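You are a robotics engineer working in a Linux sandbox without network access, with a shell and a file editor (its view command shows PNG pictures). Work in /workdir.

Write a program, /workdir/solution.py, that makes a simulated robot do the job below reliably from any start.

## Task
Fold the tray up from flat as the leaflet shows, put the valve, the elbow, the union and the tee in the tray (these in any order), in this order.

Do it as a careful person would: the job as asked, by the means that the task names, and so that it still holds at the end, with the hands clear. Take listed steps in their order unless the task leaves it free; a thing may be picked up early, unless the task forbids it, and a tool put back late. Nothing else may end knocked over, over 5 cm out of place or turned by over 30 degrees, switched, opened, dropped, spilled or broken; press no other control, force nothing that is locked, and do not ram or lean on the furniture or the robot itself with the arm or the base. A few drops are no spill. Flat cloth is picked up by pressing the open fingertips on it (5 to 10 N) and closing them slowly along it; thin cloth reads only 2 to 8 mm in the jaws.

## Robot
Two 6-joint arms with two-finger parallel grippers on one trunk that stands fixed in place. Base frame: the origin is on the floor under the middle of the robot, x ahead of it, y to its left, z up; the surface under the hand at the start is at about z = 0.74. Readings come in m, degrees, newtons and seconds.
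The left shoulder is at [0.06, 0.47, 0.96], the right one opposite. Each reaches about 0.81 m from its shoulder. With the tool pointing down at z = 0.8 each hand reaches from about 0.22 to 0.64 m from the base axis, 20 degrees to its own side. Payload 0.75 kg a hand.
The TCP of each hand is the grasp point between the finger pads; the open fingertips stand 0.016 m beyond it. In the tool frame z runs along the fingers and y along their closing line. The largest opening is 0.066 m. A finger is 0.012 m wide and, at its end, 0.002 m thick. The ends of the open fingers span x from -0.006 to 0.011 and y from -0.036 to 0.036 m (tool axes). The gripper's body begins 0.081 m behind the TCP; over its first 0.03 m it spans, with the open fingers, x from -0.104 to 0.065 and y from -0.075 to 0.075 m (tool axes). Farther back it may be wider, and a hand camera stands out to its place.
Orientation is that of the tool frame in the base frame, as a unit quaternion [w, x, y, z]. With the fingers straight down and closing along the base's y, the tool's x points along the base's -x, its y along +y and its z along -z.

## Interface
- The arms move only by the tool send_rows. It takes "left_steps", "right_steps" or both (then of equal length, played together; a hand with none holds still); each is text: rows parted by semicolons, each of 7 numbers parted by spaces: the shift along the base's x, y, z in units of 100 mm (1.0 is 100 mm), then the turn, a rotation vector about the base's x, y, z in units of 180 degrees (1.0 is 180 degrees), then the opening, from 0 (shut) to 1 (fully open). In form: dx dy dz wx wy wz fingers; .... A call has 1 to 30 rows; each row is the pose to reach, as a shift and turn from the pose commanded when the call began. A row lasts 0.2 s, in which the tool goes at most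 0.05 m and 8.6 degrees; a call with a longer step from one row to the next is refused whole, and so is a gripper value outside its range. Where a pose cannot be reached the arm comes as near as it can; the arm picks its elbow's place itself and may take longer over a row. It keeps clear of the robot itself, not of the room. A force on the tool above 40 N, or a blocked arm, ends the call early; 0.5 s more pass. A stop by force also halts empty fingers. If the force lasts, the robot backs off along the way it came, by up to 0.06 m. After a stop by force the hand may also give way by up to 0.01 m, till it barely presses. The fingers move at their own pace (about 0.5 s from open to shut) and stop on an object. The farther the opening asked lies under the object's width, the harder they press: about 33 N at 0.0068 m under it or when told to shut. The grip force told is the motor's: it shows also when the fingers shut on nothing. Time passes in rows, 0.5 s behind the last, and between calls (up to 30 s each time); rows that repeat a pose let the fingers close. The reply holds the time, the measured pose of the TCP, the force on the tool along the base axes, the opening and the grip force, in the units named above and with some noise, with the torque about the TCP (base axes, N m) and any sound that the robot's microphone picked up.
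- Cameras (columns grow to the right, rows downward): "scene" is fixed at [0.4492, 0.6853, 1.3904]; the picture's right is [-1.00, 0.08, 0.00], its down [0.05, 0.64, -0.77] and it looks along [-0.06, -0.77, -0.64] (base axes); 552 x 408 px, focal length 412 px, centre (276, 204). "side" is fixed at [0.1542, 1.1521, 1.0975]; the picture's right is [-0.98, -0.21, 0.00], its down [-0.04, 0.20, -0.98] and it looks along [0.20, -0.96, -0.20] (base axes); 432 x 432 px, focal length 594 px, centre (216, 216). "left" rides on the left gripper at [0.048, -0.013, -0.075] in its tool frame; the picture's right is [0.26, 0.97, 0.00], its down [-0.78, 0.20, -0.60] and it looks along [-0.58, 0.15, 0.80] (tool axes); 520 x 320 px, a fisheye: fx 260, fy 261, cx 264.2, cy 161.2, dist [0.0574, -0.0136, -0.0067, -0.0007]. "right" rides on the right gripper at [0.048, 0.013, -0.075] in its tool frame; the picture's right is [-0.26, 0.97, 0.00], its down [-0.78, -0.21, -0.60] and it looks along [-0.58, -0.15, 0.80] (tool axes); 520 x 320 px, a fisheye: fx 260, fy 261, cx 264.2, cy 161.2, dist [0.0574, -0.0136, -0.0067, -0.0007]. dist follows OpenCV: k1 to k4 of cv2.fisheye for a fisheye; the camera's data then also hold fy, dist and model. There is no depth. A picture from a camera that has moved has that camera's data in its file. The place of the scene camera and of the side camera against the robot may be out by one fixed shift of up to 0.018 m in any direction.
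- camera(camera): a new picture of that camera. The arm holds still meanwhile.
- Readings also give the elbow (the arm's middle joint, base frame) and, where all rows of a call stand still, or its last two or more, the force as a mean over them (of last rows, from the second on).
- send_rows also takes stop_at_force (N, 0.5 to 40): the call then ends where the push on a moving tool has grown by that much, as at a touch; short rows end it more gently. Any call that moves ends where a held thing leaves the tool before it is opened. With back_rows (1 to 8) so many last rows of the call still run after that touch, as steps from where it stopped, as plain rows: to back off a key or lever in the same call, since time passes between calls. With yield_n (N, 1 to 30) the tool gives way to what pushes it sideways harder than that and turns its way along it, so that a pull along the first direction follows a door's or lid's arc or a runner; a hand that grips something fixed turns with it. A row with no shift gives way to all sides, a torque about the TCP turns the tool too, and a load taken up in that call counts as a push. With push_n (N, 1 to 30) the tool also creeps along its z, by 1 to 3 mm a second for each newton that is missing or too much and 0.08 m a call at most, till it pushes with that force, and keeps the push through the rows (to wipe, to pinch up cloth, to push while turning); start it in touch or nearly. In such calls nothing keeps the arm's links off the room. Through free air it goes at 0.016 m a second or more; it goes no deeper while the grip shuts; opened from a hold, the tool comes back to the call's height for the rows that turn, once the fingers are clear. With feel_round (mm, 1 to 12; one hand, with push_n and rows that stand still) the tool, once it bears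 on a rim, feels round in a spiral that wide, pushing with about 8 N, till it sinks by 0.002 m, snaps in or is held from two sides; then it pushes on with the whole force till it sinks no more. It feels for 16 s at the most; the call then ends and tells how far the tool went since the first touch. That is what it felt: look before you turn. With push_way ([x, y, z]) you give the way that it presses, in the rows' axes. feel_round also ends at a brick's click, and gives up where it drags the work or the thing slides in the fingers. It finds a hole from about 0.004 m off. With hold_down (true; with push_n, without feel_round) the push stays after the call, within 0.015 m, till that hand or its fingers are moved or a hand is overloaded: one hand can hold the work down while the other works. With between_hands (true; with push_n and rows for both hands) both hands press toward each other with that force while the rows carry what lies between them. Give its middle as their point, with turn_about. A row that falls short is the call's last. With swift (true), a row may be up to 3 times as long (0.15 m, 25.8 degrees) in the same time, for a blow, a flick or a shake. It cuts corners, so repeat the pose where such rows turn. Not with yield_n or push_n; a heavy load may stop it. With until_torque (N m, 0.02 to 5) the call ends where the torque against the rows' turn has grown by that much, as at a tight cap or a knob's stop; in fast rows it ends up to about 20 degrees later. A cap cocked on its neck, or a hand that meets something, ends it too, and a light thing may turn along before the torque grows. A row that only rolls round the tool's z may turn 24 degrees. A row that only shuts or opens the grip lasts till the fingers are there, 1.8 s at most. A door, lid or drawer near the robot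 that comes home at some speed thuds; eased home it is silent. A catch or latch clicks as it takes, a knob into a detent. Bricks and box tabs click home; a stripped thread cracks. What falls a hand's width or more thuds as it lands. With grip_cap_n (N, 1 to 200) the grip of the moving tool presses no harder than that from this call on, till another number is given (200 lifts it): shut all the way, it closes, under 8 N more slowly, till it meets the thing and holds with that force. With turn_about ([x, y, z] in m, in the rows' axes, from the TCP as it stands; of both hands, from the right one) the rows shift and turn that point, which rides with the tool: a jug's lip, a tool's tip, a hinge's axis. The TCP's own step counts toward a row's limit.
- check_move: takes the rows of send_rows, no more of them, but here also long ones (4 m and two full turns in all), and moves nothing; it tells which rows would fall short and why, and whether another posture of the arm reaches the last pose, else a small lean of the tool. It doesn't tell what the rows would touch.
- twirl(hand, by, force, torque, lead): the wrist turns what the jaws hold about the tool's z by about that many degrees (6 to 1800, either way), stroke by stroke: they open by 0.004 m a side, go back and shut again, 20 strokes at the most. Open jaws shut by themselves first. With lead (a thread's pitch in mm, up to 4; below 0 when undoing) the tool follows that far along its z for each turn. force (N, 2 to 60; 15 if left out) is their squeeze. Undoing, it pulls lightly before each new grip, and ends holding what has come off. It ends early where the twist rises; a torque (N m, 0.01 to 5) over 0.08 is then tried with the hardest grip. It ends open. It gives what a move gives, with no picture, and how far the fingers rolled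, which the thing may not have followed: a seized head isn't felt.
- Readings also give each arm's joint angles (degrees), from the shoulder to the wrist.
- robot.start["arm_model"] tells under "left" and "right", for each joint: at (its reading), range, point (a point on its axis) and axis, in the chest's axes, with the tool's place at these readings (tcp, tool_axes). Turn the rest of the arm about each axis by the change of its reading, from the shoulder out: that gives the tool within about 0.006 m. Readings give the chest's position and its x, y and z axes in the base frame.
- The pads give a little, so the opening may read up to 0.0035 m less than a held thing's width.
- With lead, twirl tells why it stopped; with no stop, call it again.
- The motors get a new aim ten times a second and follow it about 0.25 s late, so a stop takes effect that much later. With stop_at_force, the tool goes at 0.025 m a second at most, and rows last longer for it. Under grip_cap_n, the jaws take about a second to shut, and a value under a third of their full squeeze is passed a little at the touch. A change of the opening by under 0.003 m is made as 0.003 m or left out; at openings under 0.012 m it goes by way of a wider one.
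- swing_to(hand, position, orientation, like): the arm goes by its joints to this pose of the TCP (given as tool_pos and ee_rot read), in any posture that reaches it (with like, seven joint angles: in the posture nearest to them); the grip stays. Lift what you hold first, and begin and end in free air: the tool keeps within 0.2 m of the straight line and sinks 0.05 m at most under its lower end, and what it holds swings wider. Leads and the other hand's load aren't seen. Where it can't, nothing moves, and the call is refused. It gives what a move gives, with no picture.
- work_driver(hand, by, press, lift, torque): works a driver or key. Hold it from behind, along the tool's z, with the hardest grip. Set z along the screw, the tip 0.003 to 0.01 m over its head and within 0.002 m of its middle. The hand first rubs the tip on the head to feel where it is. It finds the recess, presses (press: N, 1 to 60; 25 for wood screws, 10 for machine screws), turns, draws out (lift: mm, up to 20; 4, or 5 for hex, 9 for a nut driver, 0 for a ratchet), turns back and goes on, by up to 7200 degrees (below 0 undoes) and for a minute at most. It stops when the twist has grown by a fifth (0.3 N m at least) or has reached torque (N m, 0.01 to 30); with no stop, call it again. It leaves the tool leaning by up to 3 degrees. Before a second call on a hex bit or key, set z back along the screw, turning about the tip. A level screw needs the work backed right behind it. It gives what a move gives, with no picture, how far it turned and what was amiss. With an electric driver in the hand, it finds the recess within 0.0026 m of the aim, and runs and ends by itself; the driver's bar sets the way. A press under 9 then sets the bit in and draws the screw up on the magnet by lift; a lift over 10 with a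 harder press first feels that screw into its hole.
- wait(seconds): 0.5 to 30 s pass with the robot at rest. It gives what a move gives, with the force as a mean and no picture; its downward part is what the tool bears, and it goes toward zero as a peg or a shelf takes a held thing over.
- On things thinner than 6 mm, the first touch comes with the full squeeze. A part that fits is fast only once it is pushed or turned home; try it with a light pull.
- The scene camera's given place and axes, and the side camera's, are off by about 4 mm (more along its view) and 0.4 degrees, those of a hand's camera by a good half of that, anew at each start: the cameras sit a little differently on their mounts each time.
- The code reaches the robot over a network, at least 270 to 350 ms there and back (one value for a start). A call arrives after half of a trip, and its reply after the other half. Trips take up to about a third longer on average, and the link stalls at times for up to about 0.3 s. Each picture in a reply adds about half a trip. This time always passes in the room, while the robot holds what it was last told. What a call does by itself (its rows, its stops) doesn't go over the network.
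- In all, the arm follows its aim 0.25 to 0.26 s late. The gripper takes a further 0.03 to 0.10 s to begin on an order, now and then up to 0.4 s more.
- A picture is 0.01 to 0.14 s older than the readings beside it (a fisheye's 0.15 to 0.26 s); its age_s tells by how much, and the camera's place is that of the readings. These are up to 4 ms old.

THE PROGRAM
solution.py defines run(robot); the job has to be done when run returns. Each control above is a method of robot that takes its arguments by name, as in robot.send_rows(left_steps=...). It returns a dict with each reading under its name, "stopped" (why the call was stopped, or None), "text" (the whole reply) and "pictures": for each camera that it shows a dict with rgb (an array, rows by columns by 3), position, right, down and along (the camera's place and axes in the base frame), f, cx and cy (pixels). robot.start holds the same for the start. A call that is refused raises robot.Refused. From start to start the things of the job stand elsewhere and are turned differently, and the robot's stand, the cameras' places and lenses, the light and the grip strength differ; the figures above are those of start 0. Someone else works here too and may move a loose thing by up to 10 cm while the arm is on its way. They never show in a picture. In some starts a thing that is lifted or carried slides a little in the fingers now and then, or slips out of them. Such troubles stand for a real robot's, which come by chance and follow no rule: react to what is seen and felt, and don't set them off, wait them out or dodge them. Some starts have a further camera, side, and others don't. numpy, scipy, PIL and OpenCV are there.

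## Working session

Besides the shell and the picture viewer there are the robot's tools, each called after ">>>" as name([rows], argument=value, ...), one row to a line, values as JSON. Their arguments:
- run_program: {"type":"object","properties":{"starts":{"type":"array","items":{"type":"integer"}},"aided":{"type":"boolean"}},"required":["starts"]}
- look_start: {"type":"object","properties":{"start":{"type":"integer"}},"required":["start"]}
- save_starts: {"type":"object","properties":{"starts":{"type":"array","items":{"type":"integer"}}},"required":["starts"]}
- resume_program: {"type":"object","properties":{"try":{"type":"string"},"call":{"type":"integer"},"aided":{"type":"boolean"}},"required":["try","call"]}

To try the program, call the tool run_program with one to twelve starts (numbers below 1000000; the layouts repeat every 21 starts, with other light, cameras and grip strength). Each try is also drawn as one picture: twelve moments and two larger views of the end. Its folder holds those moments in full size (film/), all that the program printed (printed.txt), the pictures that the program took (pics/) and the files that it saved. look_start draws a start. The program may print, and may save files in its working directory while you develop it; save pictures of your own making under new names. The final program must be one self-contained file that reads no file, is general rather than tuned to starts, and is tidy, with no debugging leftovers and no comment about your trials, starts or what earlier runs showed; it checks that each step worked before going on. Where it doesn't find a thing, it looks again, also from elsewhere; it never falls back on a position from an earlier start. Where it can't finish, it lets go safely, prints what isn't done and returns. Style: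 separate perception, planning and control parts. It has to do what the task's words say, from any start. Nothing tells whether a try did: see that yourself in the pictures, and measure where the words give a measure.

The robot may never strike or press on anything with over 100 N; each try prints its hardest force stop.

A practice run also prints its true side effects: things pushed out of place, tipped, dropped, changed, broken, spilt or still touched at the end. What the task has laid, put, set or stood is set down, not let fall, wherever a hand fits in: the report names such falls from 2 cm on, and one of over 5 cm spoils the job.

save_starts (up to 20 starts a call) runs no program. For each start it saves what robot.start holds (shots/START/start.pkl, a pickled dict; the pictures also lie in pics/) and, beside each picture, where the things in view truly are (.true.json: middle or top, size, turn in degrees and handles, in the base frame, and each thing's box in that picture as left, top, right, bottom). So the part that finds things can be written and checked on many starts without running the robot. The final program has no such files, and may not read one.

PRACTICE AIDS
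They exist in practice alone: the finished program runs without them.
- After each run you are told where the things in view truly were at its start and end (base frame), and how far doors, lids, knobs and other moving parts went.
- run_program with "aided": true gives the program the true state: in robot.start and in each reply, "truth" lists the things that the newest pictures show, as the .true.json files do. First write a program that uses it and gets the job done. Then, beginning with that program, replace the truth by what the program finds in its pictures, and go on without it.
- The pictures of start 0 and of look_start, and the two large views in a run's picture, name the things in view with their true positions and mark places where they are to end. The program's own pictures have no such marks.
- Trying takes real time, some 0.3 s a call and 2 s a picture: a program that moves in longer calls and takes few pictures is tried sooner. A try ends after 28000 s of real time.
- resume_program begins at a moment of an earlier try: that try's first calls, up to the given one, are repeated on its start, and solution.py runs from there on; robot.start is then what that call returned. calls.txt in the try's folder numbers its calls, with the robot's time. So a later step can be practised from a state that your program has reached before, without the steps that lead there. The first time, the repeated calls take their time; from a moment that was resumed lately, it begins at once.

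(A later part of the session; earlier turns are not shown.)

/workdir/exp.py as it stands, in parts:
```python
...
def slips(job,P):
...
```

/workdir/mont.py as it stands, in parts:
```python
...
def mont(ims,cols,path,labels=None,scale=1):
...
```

>>> run_program(starts=[131,132,133,134,135,136])

```text
start 131: the program ran to its end; ended at 1006 s after 392 calls; force stops 0; side effects: none; picture: runs/082_start131/film.png
truly, at the start (base frame, m): tray middle [0.438, 0.025, 0.741], turned -111.0 degrees; valve middle [0.306, 0.411, 0.763], turned -74.0 degrees; tray inside top [0.441, 0.023, 0.743], turned -111.0 degrees; elbow middle [0.582, -0.112, 0.752], turned 0.0 degrees; union middle [0.409, 0.475, 0.761], turned -121.0 degrees; tee middle [0.377, -0.266, 0.752], turned 93.0 degrees; tray right front ear middle [0.296, -0.069, 0.741], turned to 0.0 degrees (shut 90.0, open 0.0); tray right outer wall middle [0.389, -0.104, 0.741], turned to 0.0 degrees (shut 90.0, open 0.0); tray right wall top middle [0.378, -0.134, 0.741], turned to 0.0 degrees (shut 90.0, open 0.0); tray front wall middle [0.343, 0.06, 0.741], turned to 0.0 degrees (shut 90.0, open 0.0); tray left front ear middle [0.393, 0.188, 0.741], turned to 0.0 degrees (shut 90.0, open 0.0); tray right inner wall middle [0.366, -0.164, 0.741], turned to 0.0 degrees (shut 90.0, open 0.0); tray right back ear middle [0.482, -0.139, 0.741], turned to 0.0 degrees (shut 90.0, open 0.0); tray left inner wall middle [0.509, 0.213, 0.741], turned to 0.0 degrees (shut 90.0, open 0.0); tray left wall top middle [0.498, 0.183, 0.741], turned to 0.0 degrees (shut 90.0, open 0.0); tray back wall middle [0.532, -0.011, 0.741], turned to 0.0 degrees (shut 90.0, open 0.0)
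truly, at the end (base frame, m): tray middle [0.425, 0.005, 0.741], turned -76.0 degrees; valve middle [0.449, 0.06, 0.766], turned 15.0 degrees; tray inside top [0.429, 0.006, 0.743], turned -76.0 degrees; elbow middle [0.477, -0.034, 0.755], turned 17.0 degrees; union middle [0.38, 0.04, 0.764], turned -113.0 degrees; tee middle [0.414, -0.046, 0.755], turned 13.0 degrees; tray left wall top middle [0.399, 0.107, 0.8], turned to 90.1 degrees (shut 90.0, open 0.0); tray right wall top middle [0.451, -0.097, 0.799], turned to 90.7 degrees (shut 90.0, open 0.0); tray left outer wall middle [0.398, 0.11, 0.771], turned to 89.5 degrees (shut 90.0, open 0.0); tray right outer wall middle [0.452, -0.1, 0.771], turned to 89.5 degrees (shut 90.0, open 0.0); tray left inner wall middle [0.4, 0.103, 0.771], turned to 89.2 degrees (shut 90.0, open 0.0); tray right inner wall middle [0.45, -0.093, 0.771], turned to 88.6 degrees (shut 90.0, open 0.0); tray left back ear middle [0.437, 0.117, 0.77], turned to 89.6 degrees (shut 90.0, open 0.0); tray left front ear middle [0.36, 0.097, 0.77], turned to 89.6 degrees (shut 90.0, open 0.0); tray right front ear middle [0.413, -0.106, 0.77], turned to 89.6 degrees (shut 90.0, open 0.0); tray right back ear middle [0.489, -0.087, 0.77], turned to 89.6 degrees (shut 90.0, open 0.0)
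truly, parts that move: tray right front ear turns from 90 (shut) to 0 (open) degrees: 0 at the start, -68.8 to 130.8 on the way, 89.6 at the end; tray right outer wall turns from 90 (shut) to 0 (open) degrees: 0 at the start, 0 to 90.4 on the way, 89.5 at the end; tray right wall top turns from 90 (shut) to 0 (open) degrees: 0 at the start, -1.4 to 98.5 on the way, 90.7 at the end; tray front wall turns from 90 (shut) to 0 (open) degrees: 0 at the start, 0 to 157.9 on the way, 89.4 at the end; tray left front ear turns from 90 (shut) to 0 (open) degrees: 0 at the start, -68.8 to 134.9 on the way, 89.6 at the end; tray right inner wall turns from 90 (shut) to 0 (open) degrees: 0 at the start, 0 to 108.6 on the way, 88.6 at the end; tray right back ear turns from 90 (shut) to 0 (open) degrees: 0 at the start, -73 to 133.1 on the way, 89.6 at the end; tray left inner wall turns from 90 (shut) to 0 (open) degrees: 0 at the start, 0 to 109.9 on the way, 89.2 at the end
The tray is folded up and holds all four fittings.

start 132: the program ran to its end; ended at 1158 s after 461 calls; force stops 0; side effects: none; picture: runs/082_start132/film.png
truly, at the start (base frame, m): tray middle [0.351, -0.131, 0.741], turned 108.0 degrees; valve middle [0.586, 0.136, 0.763], turned 15.0 degrees; tray inside top [0.347, -0.133, 0.743], turned 108.0 degrees; elbow middle [0.58, -0.31, 0.752], turned 21.0 degrees; union middle [0.4, 0.298, 0.761], turned 16.0 degrees; tee middle [0.582, -0.122, 0.752], turned 71.0 degrees; tray left outer wall middle [0.394, -0.262, 0.741], turned to 0.0 degrees (shut 90.0, open 0.0); tray left wall top middle [0.405, -0.293, 0.741], turned to 0.0 degrees (shut 90.0, open 0.0); tray left back ear middle [0.3, -0.293, 0.741], turned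 to 0.0 degrees (shut 90.0, open 0.0); tray left inner wall middle [0.415, -0.323, 0.741], turned to 0.0 degrees (shut 90.0, open 0.0); tray right inner wall middle [0.287, 0.06, 0.741], turned to 0.0 degrees (shut 90.0, open 0.0); tray back wall middle [0.255, -0.163, 0.741], turned to 0.0 degrees (shut 90.0, open 0.0); tray left front ear middle [0.488, -0.23, 0.741], turned to 0.0 degrees (shut 90.0, open 0.0); tray right wall top middle [0.297, 0.03, 0.741], turned to 0.0 degrees (shut 90.0, open 0.0); tray right front ear middle [0.401, 0.03, 0.741], turned to 0.0 degrees (shut 90.0, open 0.0); tray right outer wall middle [0.307, -0.001, 0.741], turned to 0.0 degrees (shut 90.0, open 0.0)
truly, at the end (base frame, m): tray middle [0.418, 0.009, 0.741], turned 110.0 degrees; valve middle [0.432, 0.067, 0.755], turned 19.0 degrees; tray inside top [0.414, 0.008, 0.743], turned 110.0 degrees; elbow middle [0.473, -0.024, 0.755], turned 22.0 degrees; union middle [0.364, 0.034, 0.764], turned 33.0 degrees; tee middle [0.409, -0.045, 0.755], turned 19.0 degrees; tray right wall top middle [0.382, 0.108, 0.799], turned to 91.0 degrees (shut 90.0, open 0.0); tray left wall top middle [0.453, -0.09, 0.799], turned to 90.9 degrees (shut 90.0, open 0.0); tray right outer wall middle [0.381, 0.111, 0.771], turned to 89.5 degrees (shut 90.0, open 0.0); tray left outer wall middle [0.455, -0.093, 0.771], turned to 89.5 degrees (shut 90.0, open 0.0); tray right inner wall middle [0.383, 0.105, 0.771], turned to 88.3 degrees (shut 90.0, open 0.0); tray left inner wall middle [0.452, -0.086, 0.771], turned to 88.4 degrees (shut 90.0, open 0.0); tray right front ear middle [0.419, 0.122, 0.77], turned to 89.6 degrees (shut 90.0, open 0.0); tray right back ear middle [0.345, 0.095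, 0.77], turned to 89.6 degrees (shut 90.0, open 0.0); tray left back ear middle [0.416, -0.103, 0.77], turned to 89.6 degrees (shut 90.0, open 0.0); tray left front ear middle [0.491, -0.076, 0.77], turned to 89.6 degrees (shut 90.0, open 0.0)
truly, parts that move: tray left outer wall turns from 90 (shut) to 0 (open) degrees: 0 at the start, -0.1 to 90.4 on the way, 89.5 at the end; tray left wall top turns from 90 (shut) to 0 (open) degrees: 0 at the start, 0 to 99 on the way, 90.9 at the end; tray left back ear turns from 90 (shut) to 0 (open) degrees: 0 at the start, -72.6 to 127.2 on the way, 89.6 at the end; tray left inner wall turns from 90 (shut) to 0 (open) degrees: 0 at the start, 0 to 108.5 on the way, 88.4 at the end; tray right inner wall turns from 90 (shut) to 0 (open) degrees: 0 at the start, 0 to 110 on the way, 88.3 at the end; tray back wall turns from 90 (shut) to 0 (open) degrees: 0 at the start, 0 to 159.2 on the way, 89.4 at the end; tray left front ear turns from 90 (shut) to 0 (open) degrees: 0 at the start, -72.2 to 139.6 on the way, 89.6 at the end; tray right wall top turns from 90 (shut) to 0 (open) degrees: 0 at the start, -0.9 to 98.4 on the way, 91 at the end
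The tray is folded up and holds all four fittings.

start 133: the program ran to its end; ended at 1120 s after 438 calls; force stops 0; side effects: none; picture: runs/082_start133/film.png
truly, at the start (base frame, m): tray middle [0.373, 0.007, 0.741], turned -58.0 degrees; valve middle [0.307, 0.362, 0.763], turned -48.0 degrees; tray inside top [0.377, 0.009, 0.743], turned -58.0 degrees; elbow middle [0.538, -0.241, 0.752], turned 2.0 degrees; union middle [0.597, 0.125, 0.761], turned -27.0 degrees; tee middle [0.443, -0.309, 0.752], turned -108.0 degrees; tray right front ear middle [0.363, -0.162, 0.741], turned to 0.0 degrees (shut 90.0, open 0.0); tray right wall top middle [0.464, -0.137, 0.741], turned to 0.0 degrees (shut 90.0, open 0.0); tray right outer wall middle [0.447, -0.109, 0.741], turned to 0.0 degrees (shut 90.0, open 0.0); tray right inner wall middle [0.482, -0.164, 0.741], turned to 0.0 degrees (shut 90.0, open 0.0); tray left outer wall middle [0.3, 0.123, 0.741], turned to 0.0 degrees (shut 90.0, open 0.0); tray left wall top middle [0.282, 0.15, 0.741], turned to 0.0 degrees (shut 90.0, open 0.0); tray left back ear middle [0.384, 0.176, 0.741], turned to 0.0 degrees (shut 90.0, open 0.0); tray front wall middle [0.288, -0.047, 0.741], turned to 0.0 degrees (shut 90.0, open 0.0); tray left inner wall middle [0.265, 0.177, 0.741], turned to 0.0 degrees (shut 90.0, open 0.0); tray back wall middle [0.458, 0.061, 0.741], turned to 0.0 degrees (shut 90.0, open 0.0)
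truly, at the end (base frame, m): tray middle [0.415, 0.011, 0.741], turned -77.0 degrees; valve middle [0.447, 0.06, 0.766], turned 13.0 degrees; tray inside top [0.419, 0.012, 0.743], turned -77.0 degrees; elbow middle [0.458, -0.024, 0.755], turned 15.0 degrees; union middle [0.381, 0.043, 0.764], turned -13.0 degrees; tee middle [0.4, -0.04, 0.755], turned -166.0 degrees; tray left wall top middle [0.392, 0.113, 0.8], turned to 90.0 degrees (shut 90.0, open 0.0); tray right wall top middle [0.439, -0.092, 0.799], turned to 91.2 degrees (shut 90.0, open 0.0); tray left outer wall middle [0.391, 0.117, 0.771], turned to 89.5 degrees (shut 90.0, open 0.0); tray right outer wall middle [0.44, -0.095, 0.771], turned to 89.5 degrees (shut 90.0, open 0.0); tray left inner wall middle [0.392, 0.11, 0.771], turned to 89.2 degrees (shut 90.0, open 0.0); tray left back ear middle [0.43, 0.122, 0.77], turned to 89.6 degrees (shut 90.0, open 0.0); tray right inner wall middle [0.439, -0.088, 0.771], turned to 88.1 degrees (shut 90.0, open 0.0); tray left front ear middle [0.353, 0.104, 0.77], turned to 89.6 degrees (shut 90.0, open 0.0); tray right back ear middle [0.478, -0.082, 0.77], turned to 89.6 degrees (shut 90.0, open 0.0); tray right front ear middle [0.401, -0.1, 0.77], turned to 89.6 degrees (shut 90.0, open 0.0)
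truly, parts that move: tray right front ear turns from 90 (shut) to 0 (open) degrees: 0 at the start, -68.8 to 141.3 on the way, 89.6 at the end; tray right wall top turns from 90 (shut) to 0 (open) degrees: 0 at the start, -0.4 to 99.2 on the way, 91.2 at the end; tray right outer wall turns from 90 (shut) to 0 (open) degrees: 0 at the start, 0 to 90.4 on the way, 89.5 at the end; tray right inner wall turns from 90 (shut) to 0 (open) degrees: 0 at the start, 0 to 109.3 on the way, 88.1 at the end; tray left outer wall turns from 90 (shut) to 0 (open) degrees: 0 at the start, 0 to 91.7 on the way, 89.5 at the end; tray left wall top turns from 90 (shut) to 0 (open) degrees: 0 at the start, 0 to 98.7 on the way, 90 at the end; tray left back ear turns from 90 (shut) to 0 (open) degrees: 0 at the start, -62.8 to 145.9 on the way, 89.6 at the end; tray front wall turns from 90 (shut) to 0 (open) degrees: 0 at the start, 0 to 157.9 on the way, 89.4 at the end
The tray is folded up and holds all four fittings.

start 134: the program ran to its end; ended at 1021 s after 403 calls; force stops 0; side effects: none; picture: runs/082_start134/film.png
truly, at the start (base frame, m): tray middle [0.496, -0.022, 0.741], turned 92.0 degrees; valve middle [0.562, 0.345, 0.763], turned -73.0 degrees; tray inside top [0.492, -0.022, 0.743], turned 92.0 degrees; elbow middle [0.33, -0.148, 0.752], turned -138.0 degrees; union middle [0.618, 0.25, 0.761], turned -134.0 degrees; tee middle [0.479, -0.312, 0.752], turned 106.0 degrees; tray left back ear middle [0.401, -0.162, 0.741], turned to 0.0 degrees (shut 90.0, open 0.0); tray back wall middle [0.395, -0.025, 0.741], turned to 0.0 degrees (shut 90.0, open 0.0); tray left outer wall middle [0.5, -0.159, 0.741], turned to 0.0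 degrees (shut 90.0, open 0.0); tray left wall top middle [0.501, -0.192, 0.741], turned to 0.0 degrees (shut 90.0, open 0.0); tray left inner wall middle [0.502, -0.223, 0.741], turned to 0.0 degrees (shut 90.0, open 0.0); tray right back ear middle [0.392, 0.112, 0.741], turned to 0.0 degrees (shut 90.0, open 0.0); tray right inner wall middle [0.489, 0.18, 0.741], turned to 0.0 degrees (shut 90.0, open 0.0); tray right wall top middle [0.49, 0.148, 0.741], turned to 0.0 degrees (shut 90.0, open 0.0); tray right outer wall middle [0.491, 0.116, 0.741], turned to 0.0 degrees (shut 90.0, open 0.0); tray left front ear middle [0.599, -0.155, 0.741], turned to 0.0 degrees (shut 90.0, open 0.0)
truly, at the end (base frame, m): tray middle [0.44, 0.005, 0.741], turned 103.0 degrees; valve middle [0.462, 0.053, 0.766], turned 14.0 degrees; tray inside top [0.436, 0.004, 0.743], turned 103.0 degrees; elbow middle [0.491, -0.029, 0.755], turned -165.0 degrees; union middle [0.397, 0.04, 0.764], turned -121.0 degrees; tee middle [0.425, -0.046, 0.755], turned -164.0 degrees; tray right wall top middle [0.416, 0.107, 0.799], turned to 91.6 degrees (shut 90.0, open 0.0); tray left wall top middle [0.465, -0.098, 0.799], turned to 90.6 degrees (shut 90.0, open 0.0); tray right outer wall middle [0.415, 0.11, 0.771], turned to 89.5 degrees (shut 90.0, open 0.0); tray left outer wall middle [0.465, -0.101, 0.771], turned to 89.5 degrees (shut 90.0, open 0.0); tray right inner wall middle [0.417, 0.103, 0.771], turned to 87.7 degrees (shut 90.0, open 0.0); tray right front ear middle [0.455, 0.116, 0.77], turned to 89.6 degrees (shut 90.0, open 0.0); tray left inner wall middle [0.464, -0.094, 0.771], turned to 88.7 degrees (shut 90.0, open 0.0); tray right back ear middle [0.378, 0.098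, 0.77], turned to 89.6 degrees (shut 90.0, open 0.0); tray left front ear middle [0.503, -0.088, 0.77], turned to 89.6 degrees (shut 90.0, open 0.0); tray left back ear middle [0.426, -0.107, 0.77], turned to 89.6 degrees (shut 90.0, open 0.0)
truly, parts that move: tray left back ear turns from 90 (shut) to 0 (open) degrees: 0 at the start, -71.4 to 135.7 on the way, 89.6 at the end; tray back wall turns from 90 (shut) to 0 (open) degrees: 0 at the start, 0 to 158.9 on the way, 89.4 at the end; tray left outer wall turns from 90 (shut) to 0 (open) degrees: 0 at the start, 0 to 90.4 on the way, 89.5 at the end; tray left wall top turns from 90 (shut) to 0 (open) degrees: 0 at the start, 0 to 99.1 on the way, 90.6 at the end; tray left inner wall turns from 90 (shut) to 0 (open) degrees: 0 at the start, -0.1 to 108.5 on the way, 88.7 at the end; tray right back ear turns from 90 (shut) to 0 (open) degrees: 0 at the start, -71.4 to 133.1 on the way, 89.6 at the end; tray right inner wall turns from 90 (shut) to 0 (open) degrees: 0 at the start, -1 to 109.4 on the way, 87.7 at the end; tray right wall top turns from 90 (shut) to 0 (open) degrees: 0 at the start, 0 to 98.3 on the way, 91.6 at the end
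The tray is folded up and holds all four fittings.

start 135: the program ran to its end; ended at 1140 s after 449 calls; force stops 0; side effects: none; picture: runs/082_start135/film.png
truly, at the start (base frame, m): tray middle [0.465, -0.133, 0.741], turned 108.0 degrees; valve middle [0.413, 0.275, 0.763], turned 178.0 degrees; tray inside top [0.461, -0.134, 0.743], turned 108.0 degrees; elbow middle [0.671, -0.313, 0.752], turned -35.0 degrees; union middle [0.508, 0.21, 0.761], turned -128.0 degrees; tee middle [0.622, -0.456, 0.752], turned 107.0 degrees; tray left inner wall middle [0.526, -0.325, 0.741], turned to 0.0 degrees (shut 90.0, open 0.0); tray left wall top middle [0.516, -0.295, 0.741], turned to 0.0 degrees (shut 90.0, open 0.0); tray left outer wall middle [0.507, -0.264, 0.741], turned to 0.0 degrees (shut 90.0, open 0.0); tray left back ear middle [0.412, -0.294, 0.741], turned to 0.0 degrees (shut 90.0, open 0.0); tray left front ear middle [0.601, -0.233, 0.741], turned to 0.0 degrees (shut 90.0, open 0.0); tray back wall middle [0.369, -0.164, 0.741], turned to 0.0 degrees (shut 90.0, open 0.0); tray right inner wall middle [0.403, 0.059, 0.741], turned to 0.0 degrees (shut 90.0, open 0.0); tray right back ear middle [0.328, -0.033, 0.741], turned to 0.0 degrees (shut 90.0, open 0.0); tray front wall middle [0.56, -0.102, 0.741], turned to 0.0 degrees (shut 90.0, open 0.0); tray right wall top middle [0.413, 0.029, 0.741], turned to 0.0 degrees (shut 90.0, open 0.0)
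truly, at the end (base frame, m): tray middle [0.437, 0.007, 0.741], turned 107.0 degrees; valve middle [0.464, 0.059, 0.766], turned -163.0 degrees; tray inside top [0.434, 0.006, 0.743], turned 107.0 degrees; elbow middle [0.487, -0.022, 0.755], turned 21.0 degrees; union middle [0.395, 0.036, 0.764], turned -73.0 degrees; tee middle [0.429, -0.043, 0.755], turned -161.0 degrees; tray right wall top middle [0.406, 0.108, 0.799], turned to 90.8 degrees (shut 90.0, open 0.0); tray left wall top middle [0.469, -0.093, 0.799], turned to 90.8 degrees (shut 90.0, open 0.0); tray right outer wall middle [0.405, 0.111, 0.771], turned to 89.5 degrees (shut 90.0, open 0.0); tray right inner wall middle [0.407, 0.104, 0.771], turned to 88.4 degrees (shut 90.0, open 0.0); tray left outer wall middle [0.47, -0.096, 0.771], turned to 89.5 degrees (shut 90.0, open 0.0); tray right front ear middle [0.444, 0.119, 0.77], turned to 89.6 degrees (shut 90.0, open 0.0); tray left inner wall middle [0.468, -0.09, 0.771], turned to 88.5 degrees (shut 90.0, open 0.0); tray right back ear middle [0.368, 0.096, 0.77], turned to 89.6 degrees (shut 90.0, open 0.0); tray left front ear middle [0.507, -0.081, 0.77], turned to 89.6 degrees (shut 90.0, open 0.0); tray left back ear middle [0.431, -0.105, 0.77], turned to 89.6 degrees (shut 90.0, open 0.0)
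truly, parts that move: tray left inner wall turns from 90 (shut) to 0 (open) degrees: 0 at the start, -0.3 to 108.5 on the way, 88.5 at the end; tray left wall top turns from 90 (shut) to 0 (open) degrees: 0 at the start, -1.3 to 98.6 on the way, 90.8 at the end; tray left outer wall turns from 90 (shut) to 0 (open) degrees: 0 at the start, 0 to 90.4 on the way, 89.5 at the end; tray left back ear turns from 90 (shut) to 0 (open) degrees: 0 at the start, -72.3 to 136.7 on the way, 89.6 at the end; tray left front ear turns from 90 (shut) to 0 (open) degrees: 0 at the start, -69.8 to 131.3 on the way, 89.6 at the end; tray back wall turns from 90 (shut) to 0 (open) degrees: 0 at the start, 0 to 159 on the way, 89.4 at the end; tray right inner wall turns from 90 (shut) to 0 (open) degrees: 0 at the start, 0 to 109.2 on the way, 88.4 at the end; tray right back ear turns from 90 (shut) to 0 (open) degrees: 0 at the start, -72.3 to 132.8 on the way, 89.6 at the end
The tray is folded up and holds all four fittings.

start 136: the program ran to its end; ended at 1052 s after 423 calls; force stops 0; side effects: none; picture: runs/082_start136/film.png
truly, at the start (base frame, m): tray middle [0.454, 0.073, 0.741], turned -116.0 degrees; valve middle [0.285, 0.246, 0.763], turned -19.0 degrees; tray inside top [0.458, 0.071, 0.743], turned -116.0 degrees; elbow middle [0.431, -0.284, 0.752], turned 96.0 degrees; union middle [0.644, 0.218, 0.761], turned -176.0 degrees; tee middle [0.597, -0.363, 0.752], turned -166.0 degrees; tray right inner wall middle [0.367, -0.109, 0.741], turned to 0.0 degrees (shut 90.0, open 0.0); tray front wall middle [0.363, 0.116, 0.741], turned to 0.0 degrees (shut 90.0, open 0.0); tray right wall top middle [0.381, -0.081, 0.741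], turned to 0.0 degrees (shut 90.0, open 0.0); tray right outer wall middle [0.395, -0.051, 0.741], turned to 0.0 degrees (shut 90.0, open 0.0); tray right back ear middle [0.484, -0.094, 0.741], turned to 0.0 degrees (shut 90.0, open 0.0); tray left front ear middle [0.424, 0.239, 0.741], turned to 0.0 degrees (shut 90.0, open 0.0); tray right front ear middle [0.305, -0.008, 0.741], turned to 0.0 degrees (shut 90.0, open 0.0); tray left outer wall middle [0.514, 0.197, 0.741], turned to 0.0 degrees (shut 90.0, open 0.0); tray left wall top middle [0.528, 0.226, 0.741], turned to 0.0 degrees (shut 90.0, open 0.0); tray left inner wall middle [0.541, 0.255, 0.741], turned to 0.0 degrees (shut 90.0, open 0.0)
truly, at the end (base frame, m): tray middle [0.427, 0.005, 0.741], turned -71.0 degrees; valve middle [0.45, 0.062, 0.766], turned 21.0 degrees; tray inside top [0.431, 0.006, 0.743], turned -71.0 degrees; elbow middle [0.472, -0.027, 0.755], turned 107.0 degrees; union middle [0.381, 0.039, 0.764], turned -162.0 degrees; tee middle [0.418, -0.047, 0.755], turned -163.0 degrees; tray left wall top middle [0.393, 0.105, 0.8], turned to 90.1 degrees (shut 90.0, open 0.0); tray right wall top middle [0.461, -0.094, 0.799], turned to 91.8 degrees (shut 90.0, open 0.0); tray left outer wall middle [0.392, 0.108, 0.771], turned to 89.5 degrees (shut 90.0, open 0.0); tray right outer wall middle [0.462, -0.098, 0.771], turned to 89.5 degrees (shut 90.0, open 0.0); tray left inner wall middle [0.394, 0.101, 0.771], turned to 89.2 degrees (shut 90.0, open 0.0); tray right inner wall middle [0.46, -0.091, 0.771], turned to 87.5 degrees (shut 90.0, open 0.0); tray left back ear middle [0.43, 0.117, 0.77], turned to 89.6 degrees (shut 90.0, open 0.0); tray left front ear middle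 [0.355, 0.092, 0.77], turned to 89.6 degrees (shut 90.0, open 0.0); tray right front ear middle [0.424, -0.107, 0.77], turned to 89.6 degrees (shut 90.0, open 0.0); tray right back ear middle [0.498, -0.081, 0.77], turned to 89.6 degrees (shut 90.0, open 0.0)
truly, parts that move: tray right inner wall turns from 90 (shut) to 0 (open) degrees: 0 at the start, 0 to 108.7 on the way, 87.5 at the end; tray front wall turns from 90 (shut) to 0 (open) degrees: 0 at the start, 0 to 158.5 on the way, 89.4 at the end; tray right wall top turns from 90 (shut) to 0 (open) degrees: 0 at the start, -0.6 to 98.9 on the way, 91.8 at the end; tray right outer wall turns from 90 (shut) to 0 (open) degrees: 0 at the start, 0 to 90.4 on the way, 89.5 at the end; tray right back ear turns from 90 (shut) to 0 (open) degrees: 0 at the start, -73.5 to 137.6 on the way, 89.6 at the end; tray left front ear turns from 90 (shut) to 0 (open) degrees: 0 at the start, -70.5 to 135.9 on the way, 89.6 at the end; tray right front ear turns from 90 (shut) to 0 (open) degrees: 0 at the start, -70.5 to 131.2 on the way, 89.6 at the end; tray left outer wall turns from 90 (shut) to 0 (open) degrees: 0 at the start, 0 to 90.7 on the way, 89.5 at the end
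The tray is folded up and holds all four fittings.
```

```bash
cd /workdir && cmp main.py solution.py && cmp solution.py runs/082_start132/solution.py && echo same; cat runs/082_start132/printed.txt; ls runs/082_start132/pics | grep png | tail -22 | tr '\n' ' '; echo; tail -125 runs/082_start132/calls.txt | awk '{printf "%s %s %s;", $1,$2,substr($4,1,4)}'; cat mont.py
```

```text
same
The tray is folded up and holds all four fittings.
363_left.png 364_right.png 376_left.png 377_right.png 399_left.png 400_right.png 409_left.png 410_right.png 424_left.png 425_right.png 428_left.png 444_left.png 445_right.png 448_left.png 468_left.png 469_right.png 472_right.png 492_left.png 493_right.png 496_right.png 516_left.png 517_right.png 
337 890.0 send;338 892.2 send;339 896.1 wait;340 898.5 send;341 902.4 wait;342 905.8 send;343 912.6 wait;344 915.8 send;345 918.0 send;346 922.8 send;347 923.1 came;348 923.6 came;349 929.1 send;350 931.0 send;351 932.1 send;352 934.9 send;353 939.7 wait;354 941.5 send;355 943.8 send;356 948.5 send;357 948.9 came;358 949.4 came;359 954.9 send;360 956.7 send;361 957.8 send;362 960.6 send;363 965.5 wait;364 970.3 send;365 975.2 wait;366 980.9 send;367 985.8 wait;368 987.7 send;369 989.9 send;370 994.6 send;371 995.0 came;372 995.6 came;373 999.0 send;374 1002.5 send;375 1002.8 came;376 1005.2 send;377 1007.2 send;378 1009.3 send;379 1010.8 send;380 1014.9 send;381 1017.0 send;382 1018.0 send;383 1019.1 send;384 1020.1 send;385 1021.1 send;386 1022.2 send;387 1024.2 send;388 1026.7 send;389 1030.8 send;390 1031.1 came;391 1031.6 came;392 1036.1 send;393 1040.0 send;394 1040.3 came;395 1043.3 send;396 1045.3 send;397 1047.4 send;398 1048.8 send;399 1052.9 send;400 1053.9 send;401 1055.9 send;402 1057.0 send;403 1058.1 send;404 1059.2 send;405 1060.2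 send;406 1061.3 send;407 1062.3 send;408 1063.4 send;409 1064.5 send;410 1066.5 send;411 1069.0 send;412 1073.1 send;413 1073.4 came;414 1073.9 came;415 1078.5 send;416 1082.8 send;417 1083.2 came;418 1084.9 send;419 1086.0 send;420 1088.0 send;421 1090.0 send;422 1091.5 send;423 1095.4 send;424 1096.5 send;425 1098.5 send;426 1099.6 send;427 1100.6 send;428 1101.7 send;429 1102.9 send;430 1103.9 send;431 1104.9 send;432 1106.0 send;433 1108.0 send;434 1110.3 send;435 1114.4 send;436 1114.8 came;437 1115.2 came;438 1119.7 send;439 1123.2 send;440 1123.5 came;441 1125.3 send;442 1126.3 send;443 1127.3 send;444 1129.5 send;445 1131.5 send;446 1133.0 send;447 1137.4 send;448 1138.6 send;449 1140.7 send;450 1141.8 send;451 1142.8 send;452 1143.8 send;453 1144.9 send;454 1145.9 send;455 1147.0 send;456 1148.0 send;457 1149.9 send;458 1152.3 send;459 1156.4 send;460 1156.8 came;461 1157.3 came;import sys,cv2,numpy as np,pickle
def mont(ims,cols,path,labels=None,scale=1):
    h=max(i.shape[0] for i in ims);w=max(i.shape[1] for i in ims)
    rows=(len(ims)+cols-1)//cols
    M=np.zeros((rows*h,cols*w,3),np.uint8)
    for k,i in enumerate(ims):
        if i.ndim==2:i=np.dstack([i]*3)
        i=np.ascontiguousarray(i).copy()
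        if labels: cv2.putText(i,str(labels[k]),(4,16),0,0.55,(255,0,0),2)
        r,c=divmod(k,cols);M[r*h:r*h+i.shape[0],c*w:c*w+i.shape[1]]=i
    if scale!=1:M=cv2.resize(M,None,fx=scale,fy=scale,interpolation=cv2.INTER_CUBIC if scale>1 else cv2.INTER_AREA)
    cv2.imwrite(path,M[...,::-1])
def load(s): return pickle.load(open(f'/workdir/shots/{s}/start.pkl','rb'))
def proj(p,X):
    d=np.asarray(X)-p['position'];x,y,z=d@p['right'],d@p['down'],d@p['along']
    if p.get('model')=='fisheye':
        r=np.hypot(x,y)+1e-12;t=np.arctan2(r,z);k=p['dist'];t2=t*t
        td=t*(1+t2*(k[0]+t2*(k[1]+t2*(k[2]+t2*k[3]))))
        return np.stack([p['cx']+p['f']*td*x/r,p['cy']+p['fy']*td*y/r],-1)
    return np.stack([p['cx']+p['f']*x/z,p['cy']+p['f']*y/z],-1)
def top(p,z=0.74,x=(0.1,0.85),y=(-0.6,0.6),res=0.003):
    X,Y=np.meshgrid(np.arange(x[1],x[0],-res),np.arange(y[1],y[0],-res),indexing='ij')
    uv=proj(p,np.stack([X,Y,0*X+z],-1)).astype(np.float32)
    return cv2.remap(p['rgb'],uv[...,0]-.5,uv[...,1]-.5,cv2.INTER_LINEAR)
```

View /workdir/runs/082_start132/film.png

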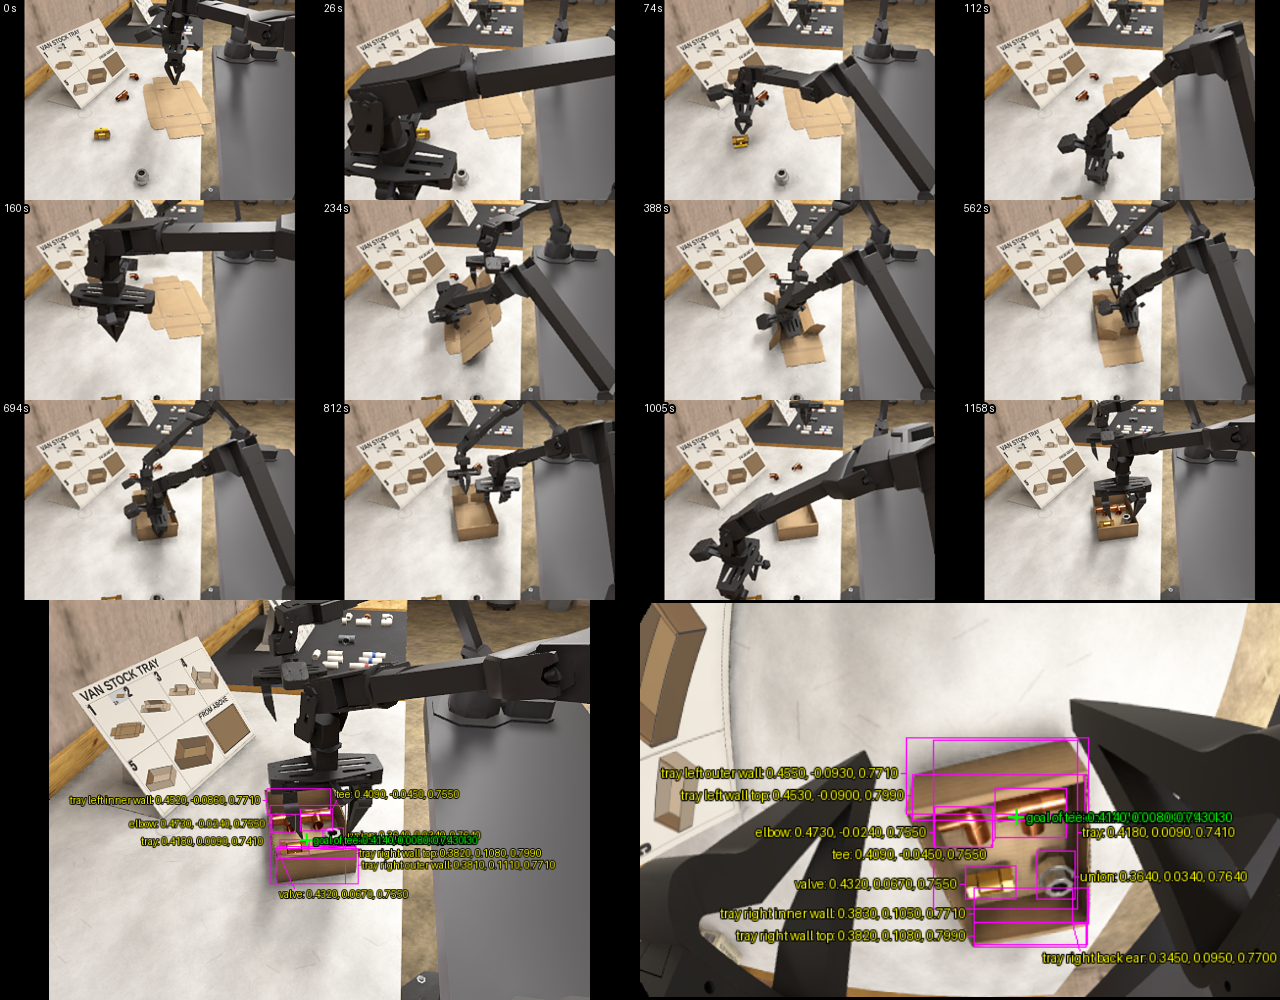

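```bash
cd /workdir && ls runs/082_start132/pics | grep png | sed -n 14,34p | tr '\n' ' '; head -62 runs/082_start132/calls.txt | tail -48 | awk '{printf "%s %s %s;", $1,$2,substr($4,1,4)}'; python3 - <<'P'
import glob,cv2
from mont import mont
d='runs/082_start132/pics/'
fs=sorted(glob.glob(d+'*_left.png'))
sel=fs[4:8]+[d+'428_left.png',d+'444_left.png']
mont([cv2.imread(f)[...,::-1] for f in sel],2,'v/valve132.png',[f.split('/')[-1] for f in sel])
P
```

```text
021_left.png 044_left.png 048_left.png 052_left.png 075_left.png 101_right.png 104_right.png 134_left.png 135_right.png 142_left.png 144_right.png 158_left.png 159_right.png 173_left.png 174_right.png 201_left.png 202_right.png 226_left.png 227_right.png 238_left.png 239_right.png 15 26.1 send;16 31.2 send;17 31.5 came;18 33.5 send;19 34.5 send;20 35.5 send;21 36.6 send;22 38.9 send;23 41.1 send;24 42.6 send;25 44.9 send;26 46.0 swin;27 47.0 swin;28 50.0 send;29 51.1 send;30 53.2 send;31 55.3 send;32 57.6 send;33 59.6 send;34 63.0 send;35 63.3 came;36 65.9 send;37 68.4 send;38 68.7 came;39 71.4 send;40 73.9 send;41 74.3 came;42 76.6 send;43 78.9 send;44 81.0 send;45 82.4 send;46 85.9 send;47 88.0 send;48 89.1 send;49 90.2 send;50 91.2 send;51 92.2 send;52 93.3 send;53 94.4 send;54 95.4 send;55 98.3 send;56 100.6 send;57 102.4 send;58 104.6 send;59 105.0 came;60 107.8 send;61 109.9 send;62 111.9 send;
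```

View /workdir/v/valve132.png

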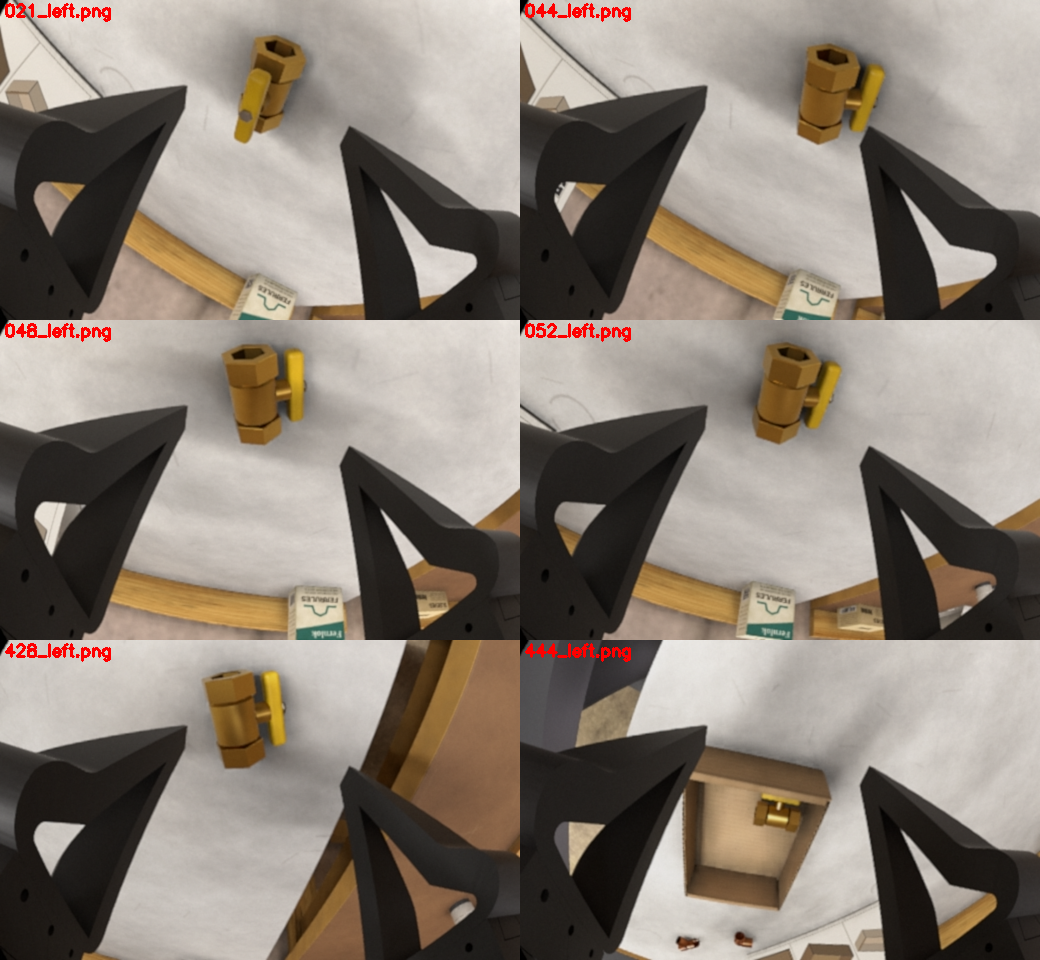

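```bash
cd /workdir && for d in runs/081_* runs/082_*; do echo -n "$d: "; awk '$4=="swing_to" && $1>2 {printf "%s@%s ",$1,$2}' $d/calls.txt; echo " | end $(tail -1 $d/calls.txt | cut -d' ' -f1,2) | $(grep -c Setback $d/printed.txt) setbacks"; done; python3 - <<'P'
import glob,cv2
from mont import mont
ds=sorted(glob.glob('runs/081_*')+glob.glob('runs/082_*'))
ims=[cv2.imread(sorted(glob.glob(d+'/pics/*_left.png'))[-1])[...,::-1][30:300,110:410] for d in ds]
mont(ims,4,'v/ends.png',[d[-3:] for d in ds])
P
```

```text
runs/081_start125: 221@584.0 222@585.0  | end 425 1069.9 | 0 setbacks
runs/081_start126: 219@574.4 220@575.5 270@734.9 271@736.0  | end 409 1033.8 | 1 setbacks
runs/081_start127: 25@44.3 26@45.3 69@128.7 70@129.8 263@717.6 264@718.7  | end 430 1094.6 | 1 setbacks
runs/081_start128: 261@652.8 262@653.9  | end 474 1176.6 | 0 setbacks
runs/081_start129: 230@584.9 231@585.9  | end 415 1033.2 | 0 setbacks
runs/081_start130: 212@554.7 213@555.7  | end 441 1137.9 | 0 setbacks
runs/082_start131:  | end 392 1005.6 | 0 setbacks
runs/082_start132: 26@46.0 27@47.0  | end 461 1157.3 | 0 setbacks
runs/082_start133:  | end 438 1119.5 | 0 setbacks
runs/082_start134:  | end 403 1021.0 | 0 setbacks
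runs/082_start135: 48@83.6 49@84.7 239@625.5 240@626.6  | end 449 1139.8 | 0 setbacks
runs/082_start136: 298@793.7 299@794.8  | end 423 1051.6 | 0 setbacks
```

View /workdir/v/ends.png

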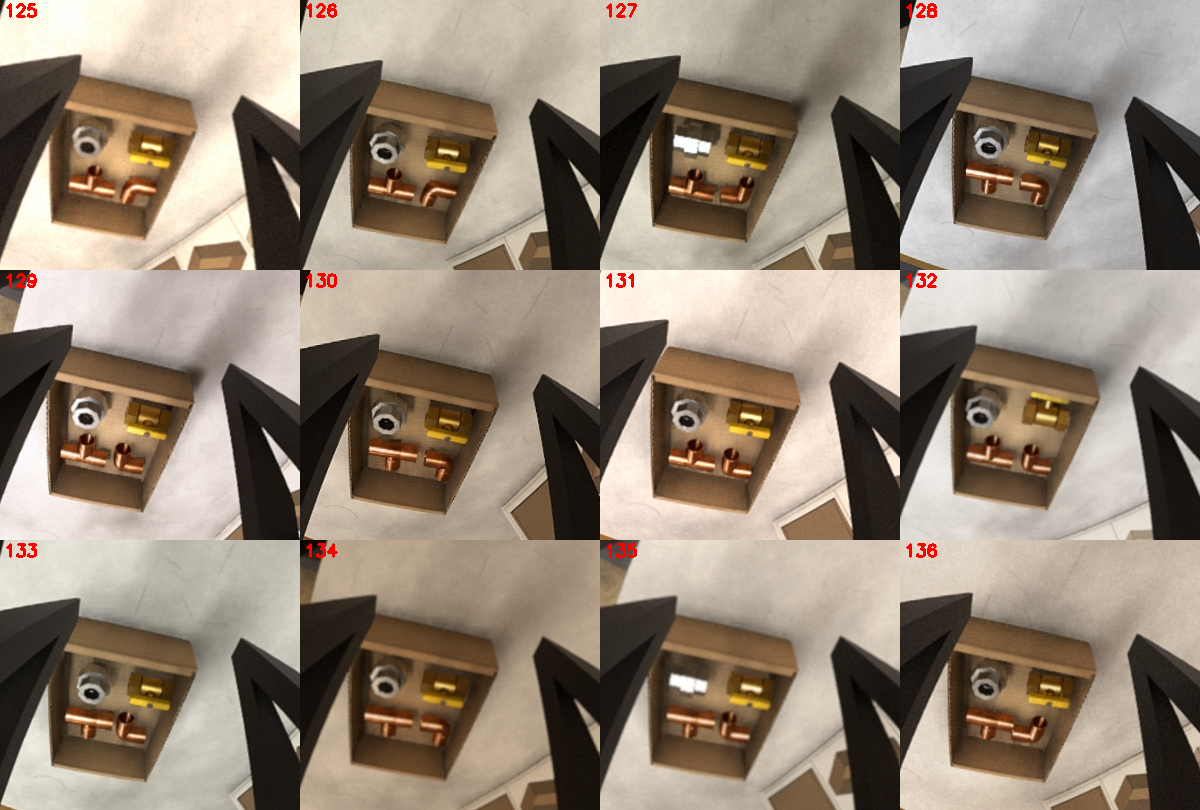

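```bash
cd /workdir && sed -n '36,66p' runs/082_start135/calls.txt | awk '{printf "%s %s %s;", $1,$2,substr($4,1,4)}'; echo; ls runs/082_start135/pics | grep png | sed -n 14,24p | tr '\n' ' '; python3 - <<'P'
import glob,cv2
from mont import mont
a='runs/081_start127/pics/';b='runs/082_start135/pics/'
sel=[a+'023_left.png',a+'041_left.png',a+'050_left.png']+sorted(glob.glob(b+'*_left.png'))[4:10]
mont([cv2.imread(f)[...,::-1] for f in sel],3,'v/slips.png',[f.split('/')[1][-3:]+' '+f.split('/')[-1] for f in sel],0.75)
P
grep -n "#" solution.py | grep -v "====" | cut -c1-130; awk 'length>120' solution.py | wc -l; grep -n "open(\|truth\|pickle" solution.py
```

```text
36 61.9 send;37 63.0 send;38 65.0 send;39 67.5 send;40 69.3 send;41 72.0 send;42 72.4 came;43 74.3 send;44 76.4 send;45 78.5 send;46 80.0 send;47 82.5 send;48 83.6 swin;49 84.7 swin;50 87.4 send;51 89.5 send;52 91.5 send;53 94.2 send;54 96.0 send;55 99.1 send;56 99.5 came;57 102.2 send;58 104.3 send;59 104.7 came;60 107.5 send;61 109.7 send;62 110.0 came;63 112.0 send;64 114.0 send;65 116.1 send;66 117.6 send;
020_left.png 024_left.png 028_left.png 052_left.png 070_left.png 074_left.png 078_left.png 109_left.png 110_right.png 119_left.png 120_right.png 27:# Geometry
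107:# The tray as a set of hinged panels
213:# The fittings as sets of cylinders
218:# parts: the two ends and the radius of each cylinder, in mm. grips: the direction of the finger's
219:# breadth and the point gripped. slot: how far from the tray's middle line the fitting is put.
242:# Perception: cameras
314:# Perception: the tray
553:# Perception: the table and the fittings
721:# Planning: hand poses
727:# A pose of the tool, its opening, and the force that it is to exert there.
793:# Planning: folding
796:# One hand holds the tray down while the other goes to `ready`, through its strokes, and leaves.
798:# It dwells at the end of a stroke for so many seconds, and if firm, presses on till it has got there.
960:# The inner fingertip (u, z), the outer fingertip (u, z), both in mm, and the force along u and z.
1032:# Planning: moving the fittings
1154:# Control
1408:# The job
1464:    # ---------------------------------------------------------------- looking
1538:    # ---------------------------------------------------------------- folding
1638:    # ---------------------------------------------------------------- moving the fittings
1753:    # ---------------------------------------------------------------- the whole
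0
```

View /workdir/v/slips.png

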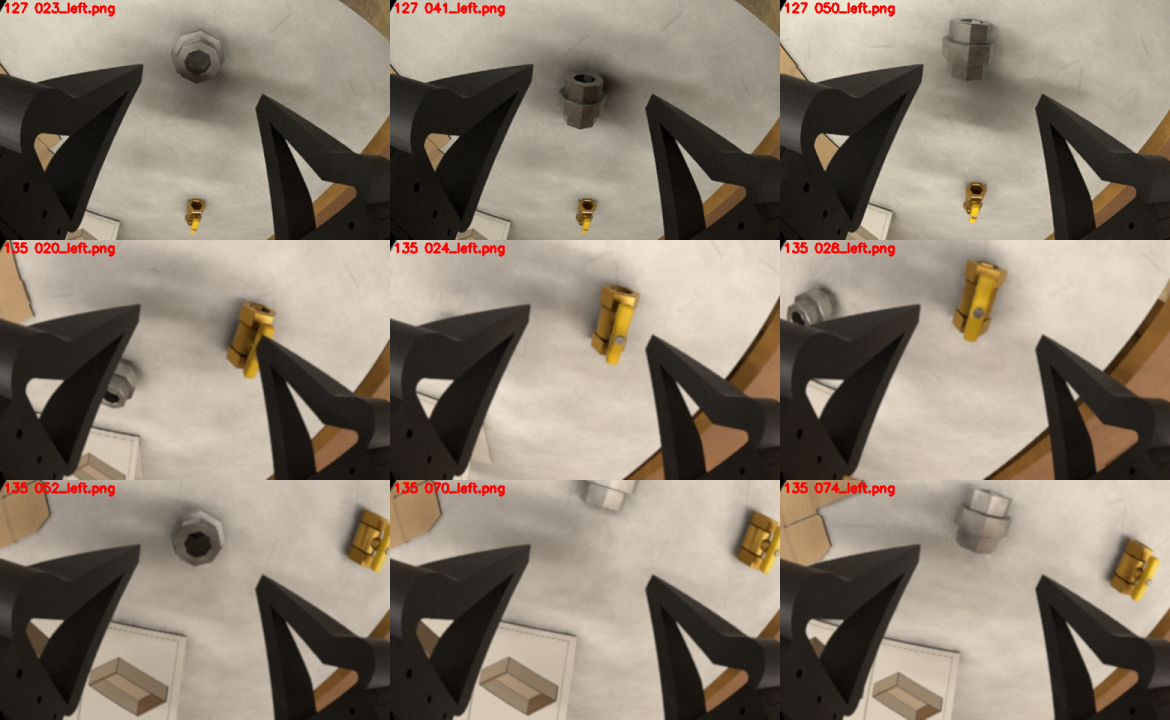

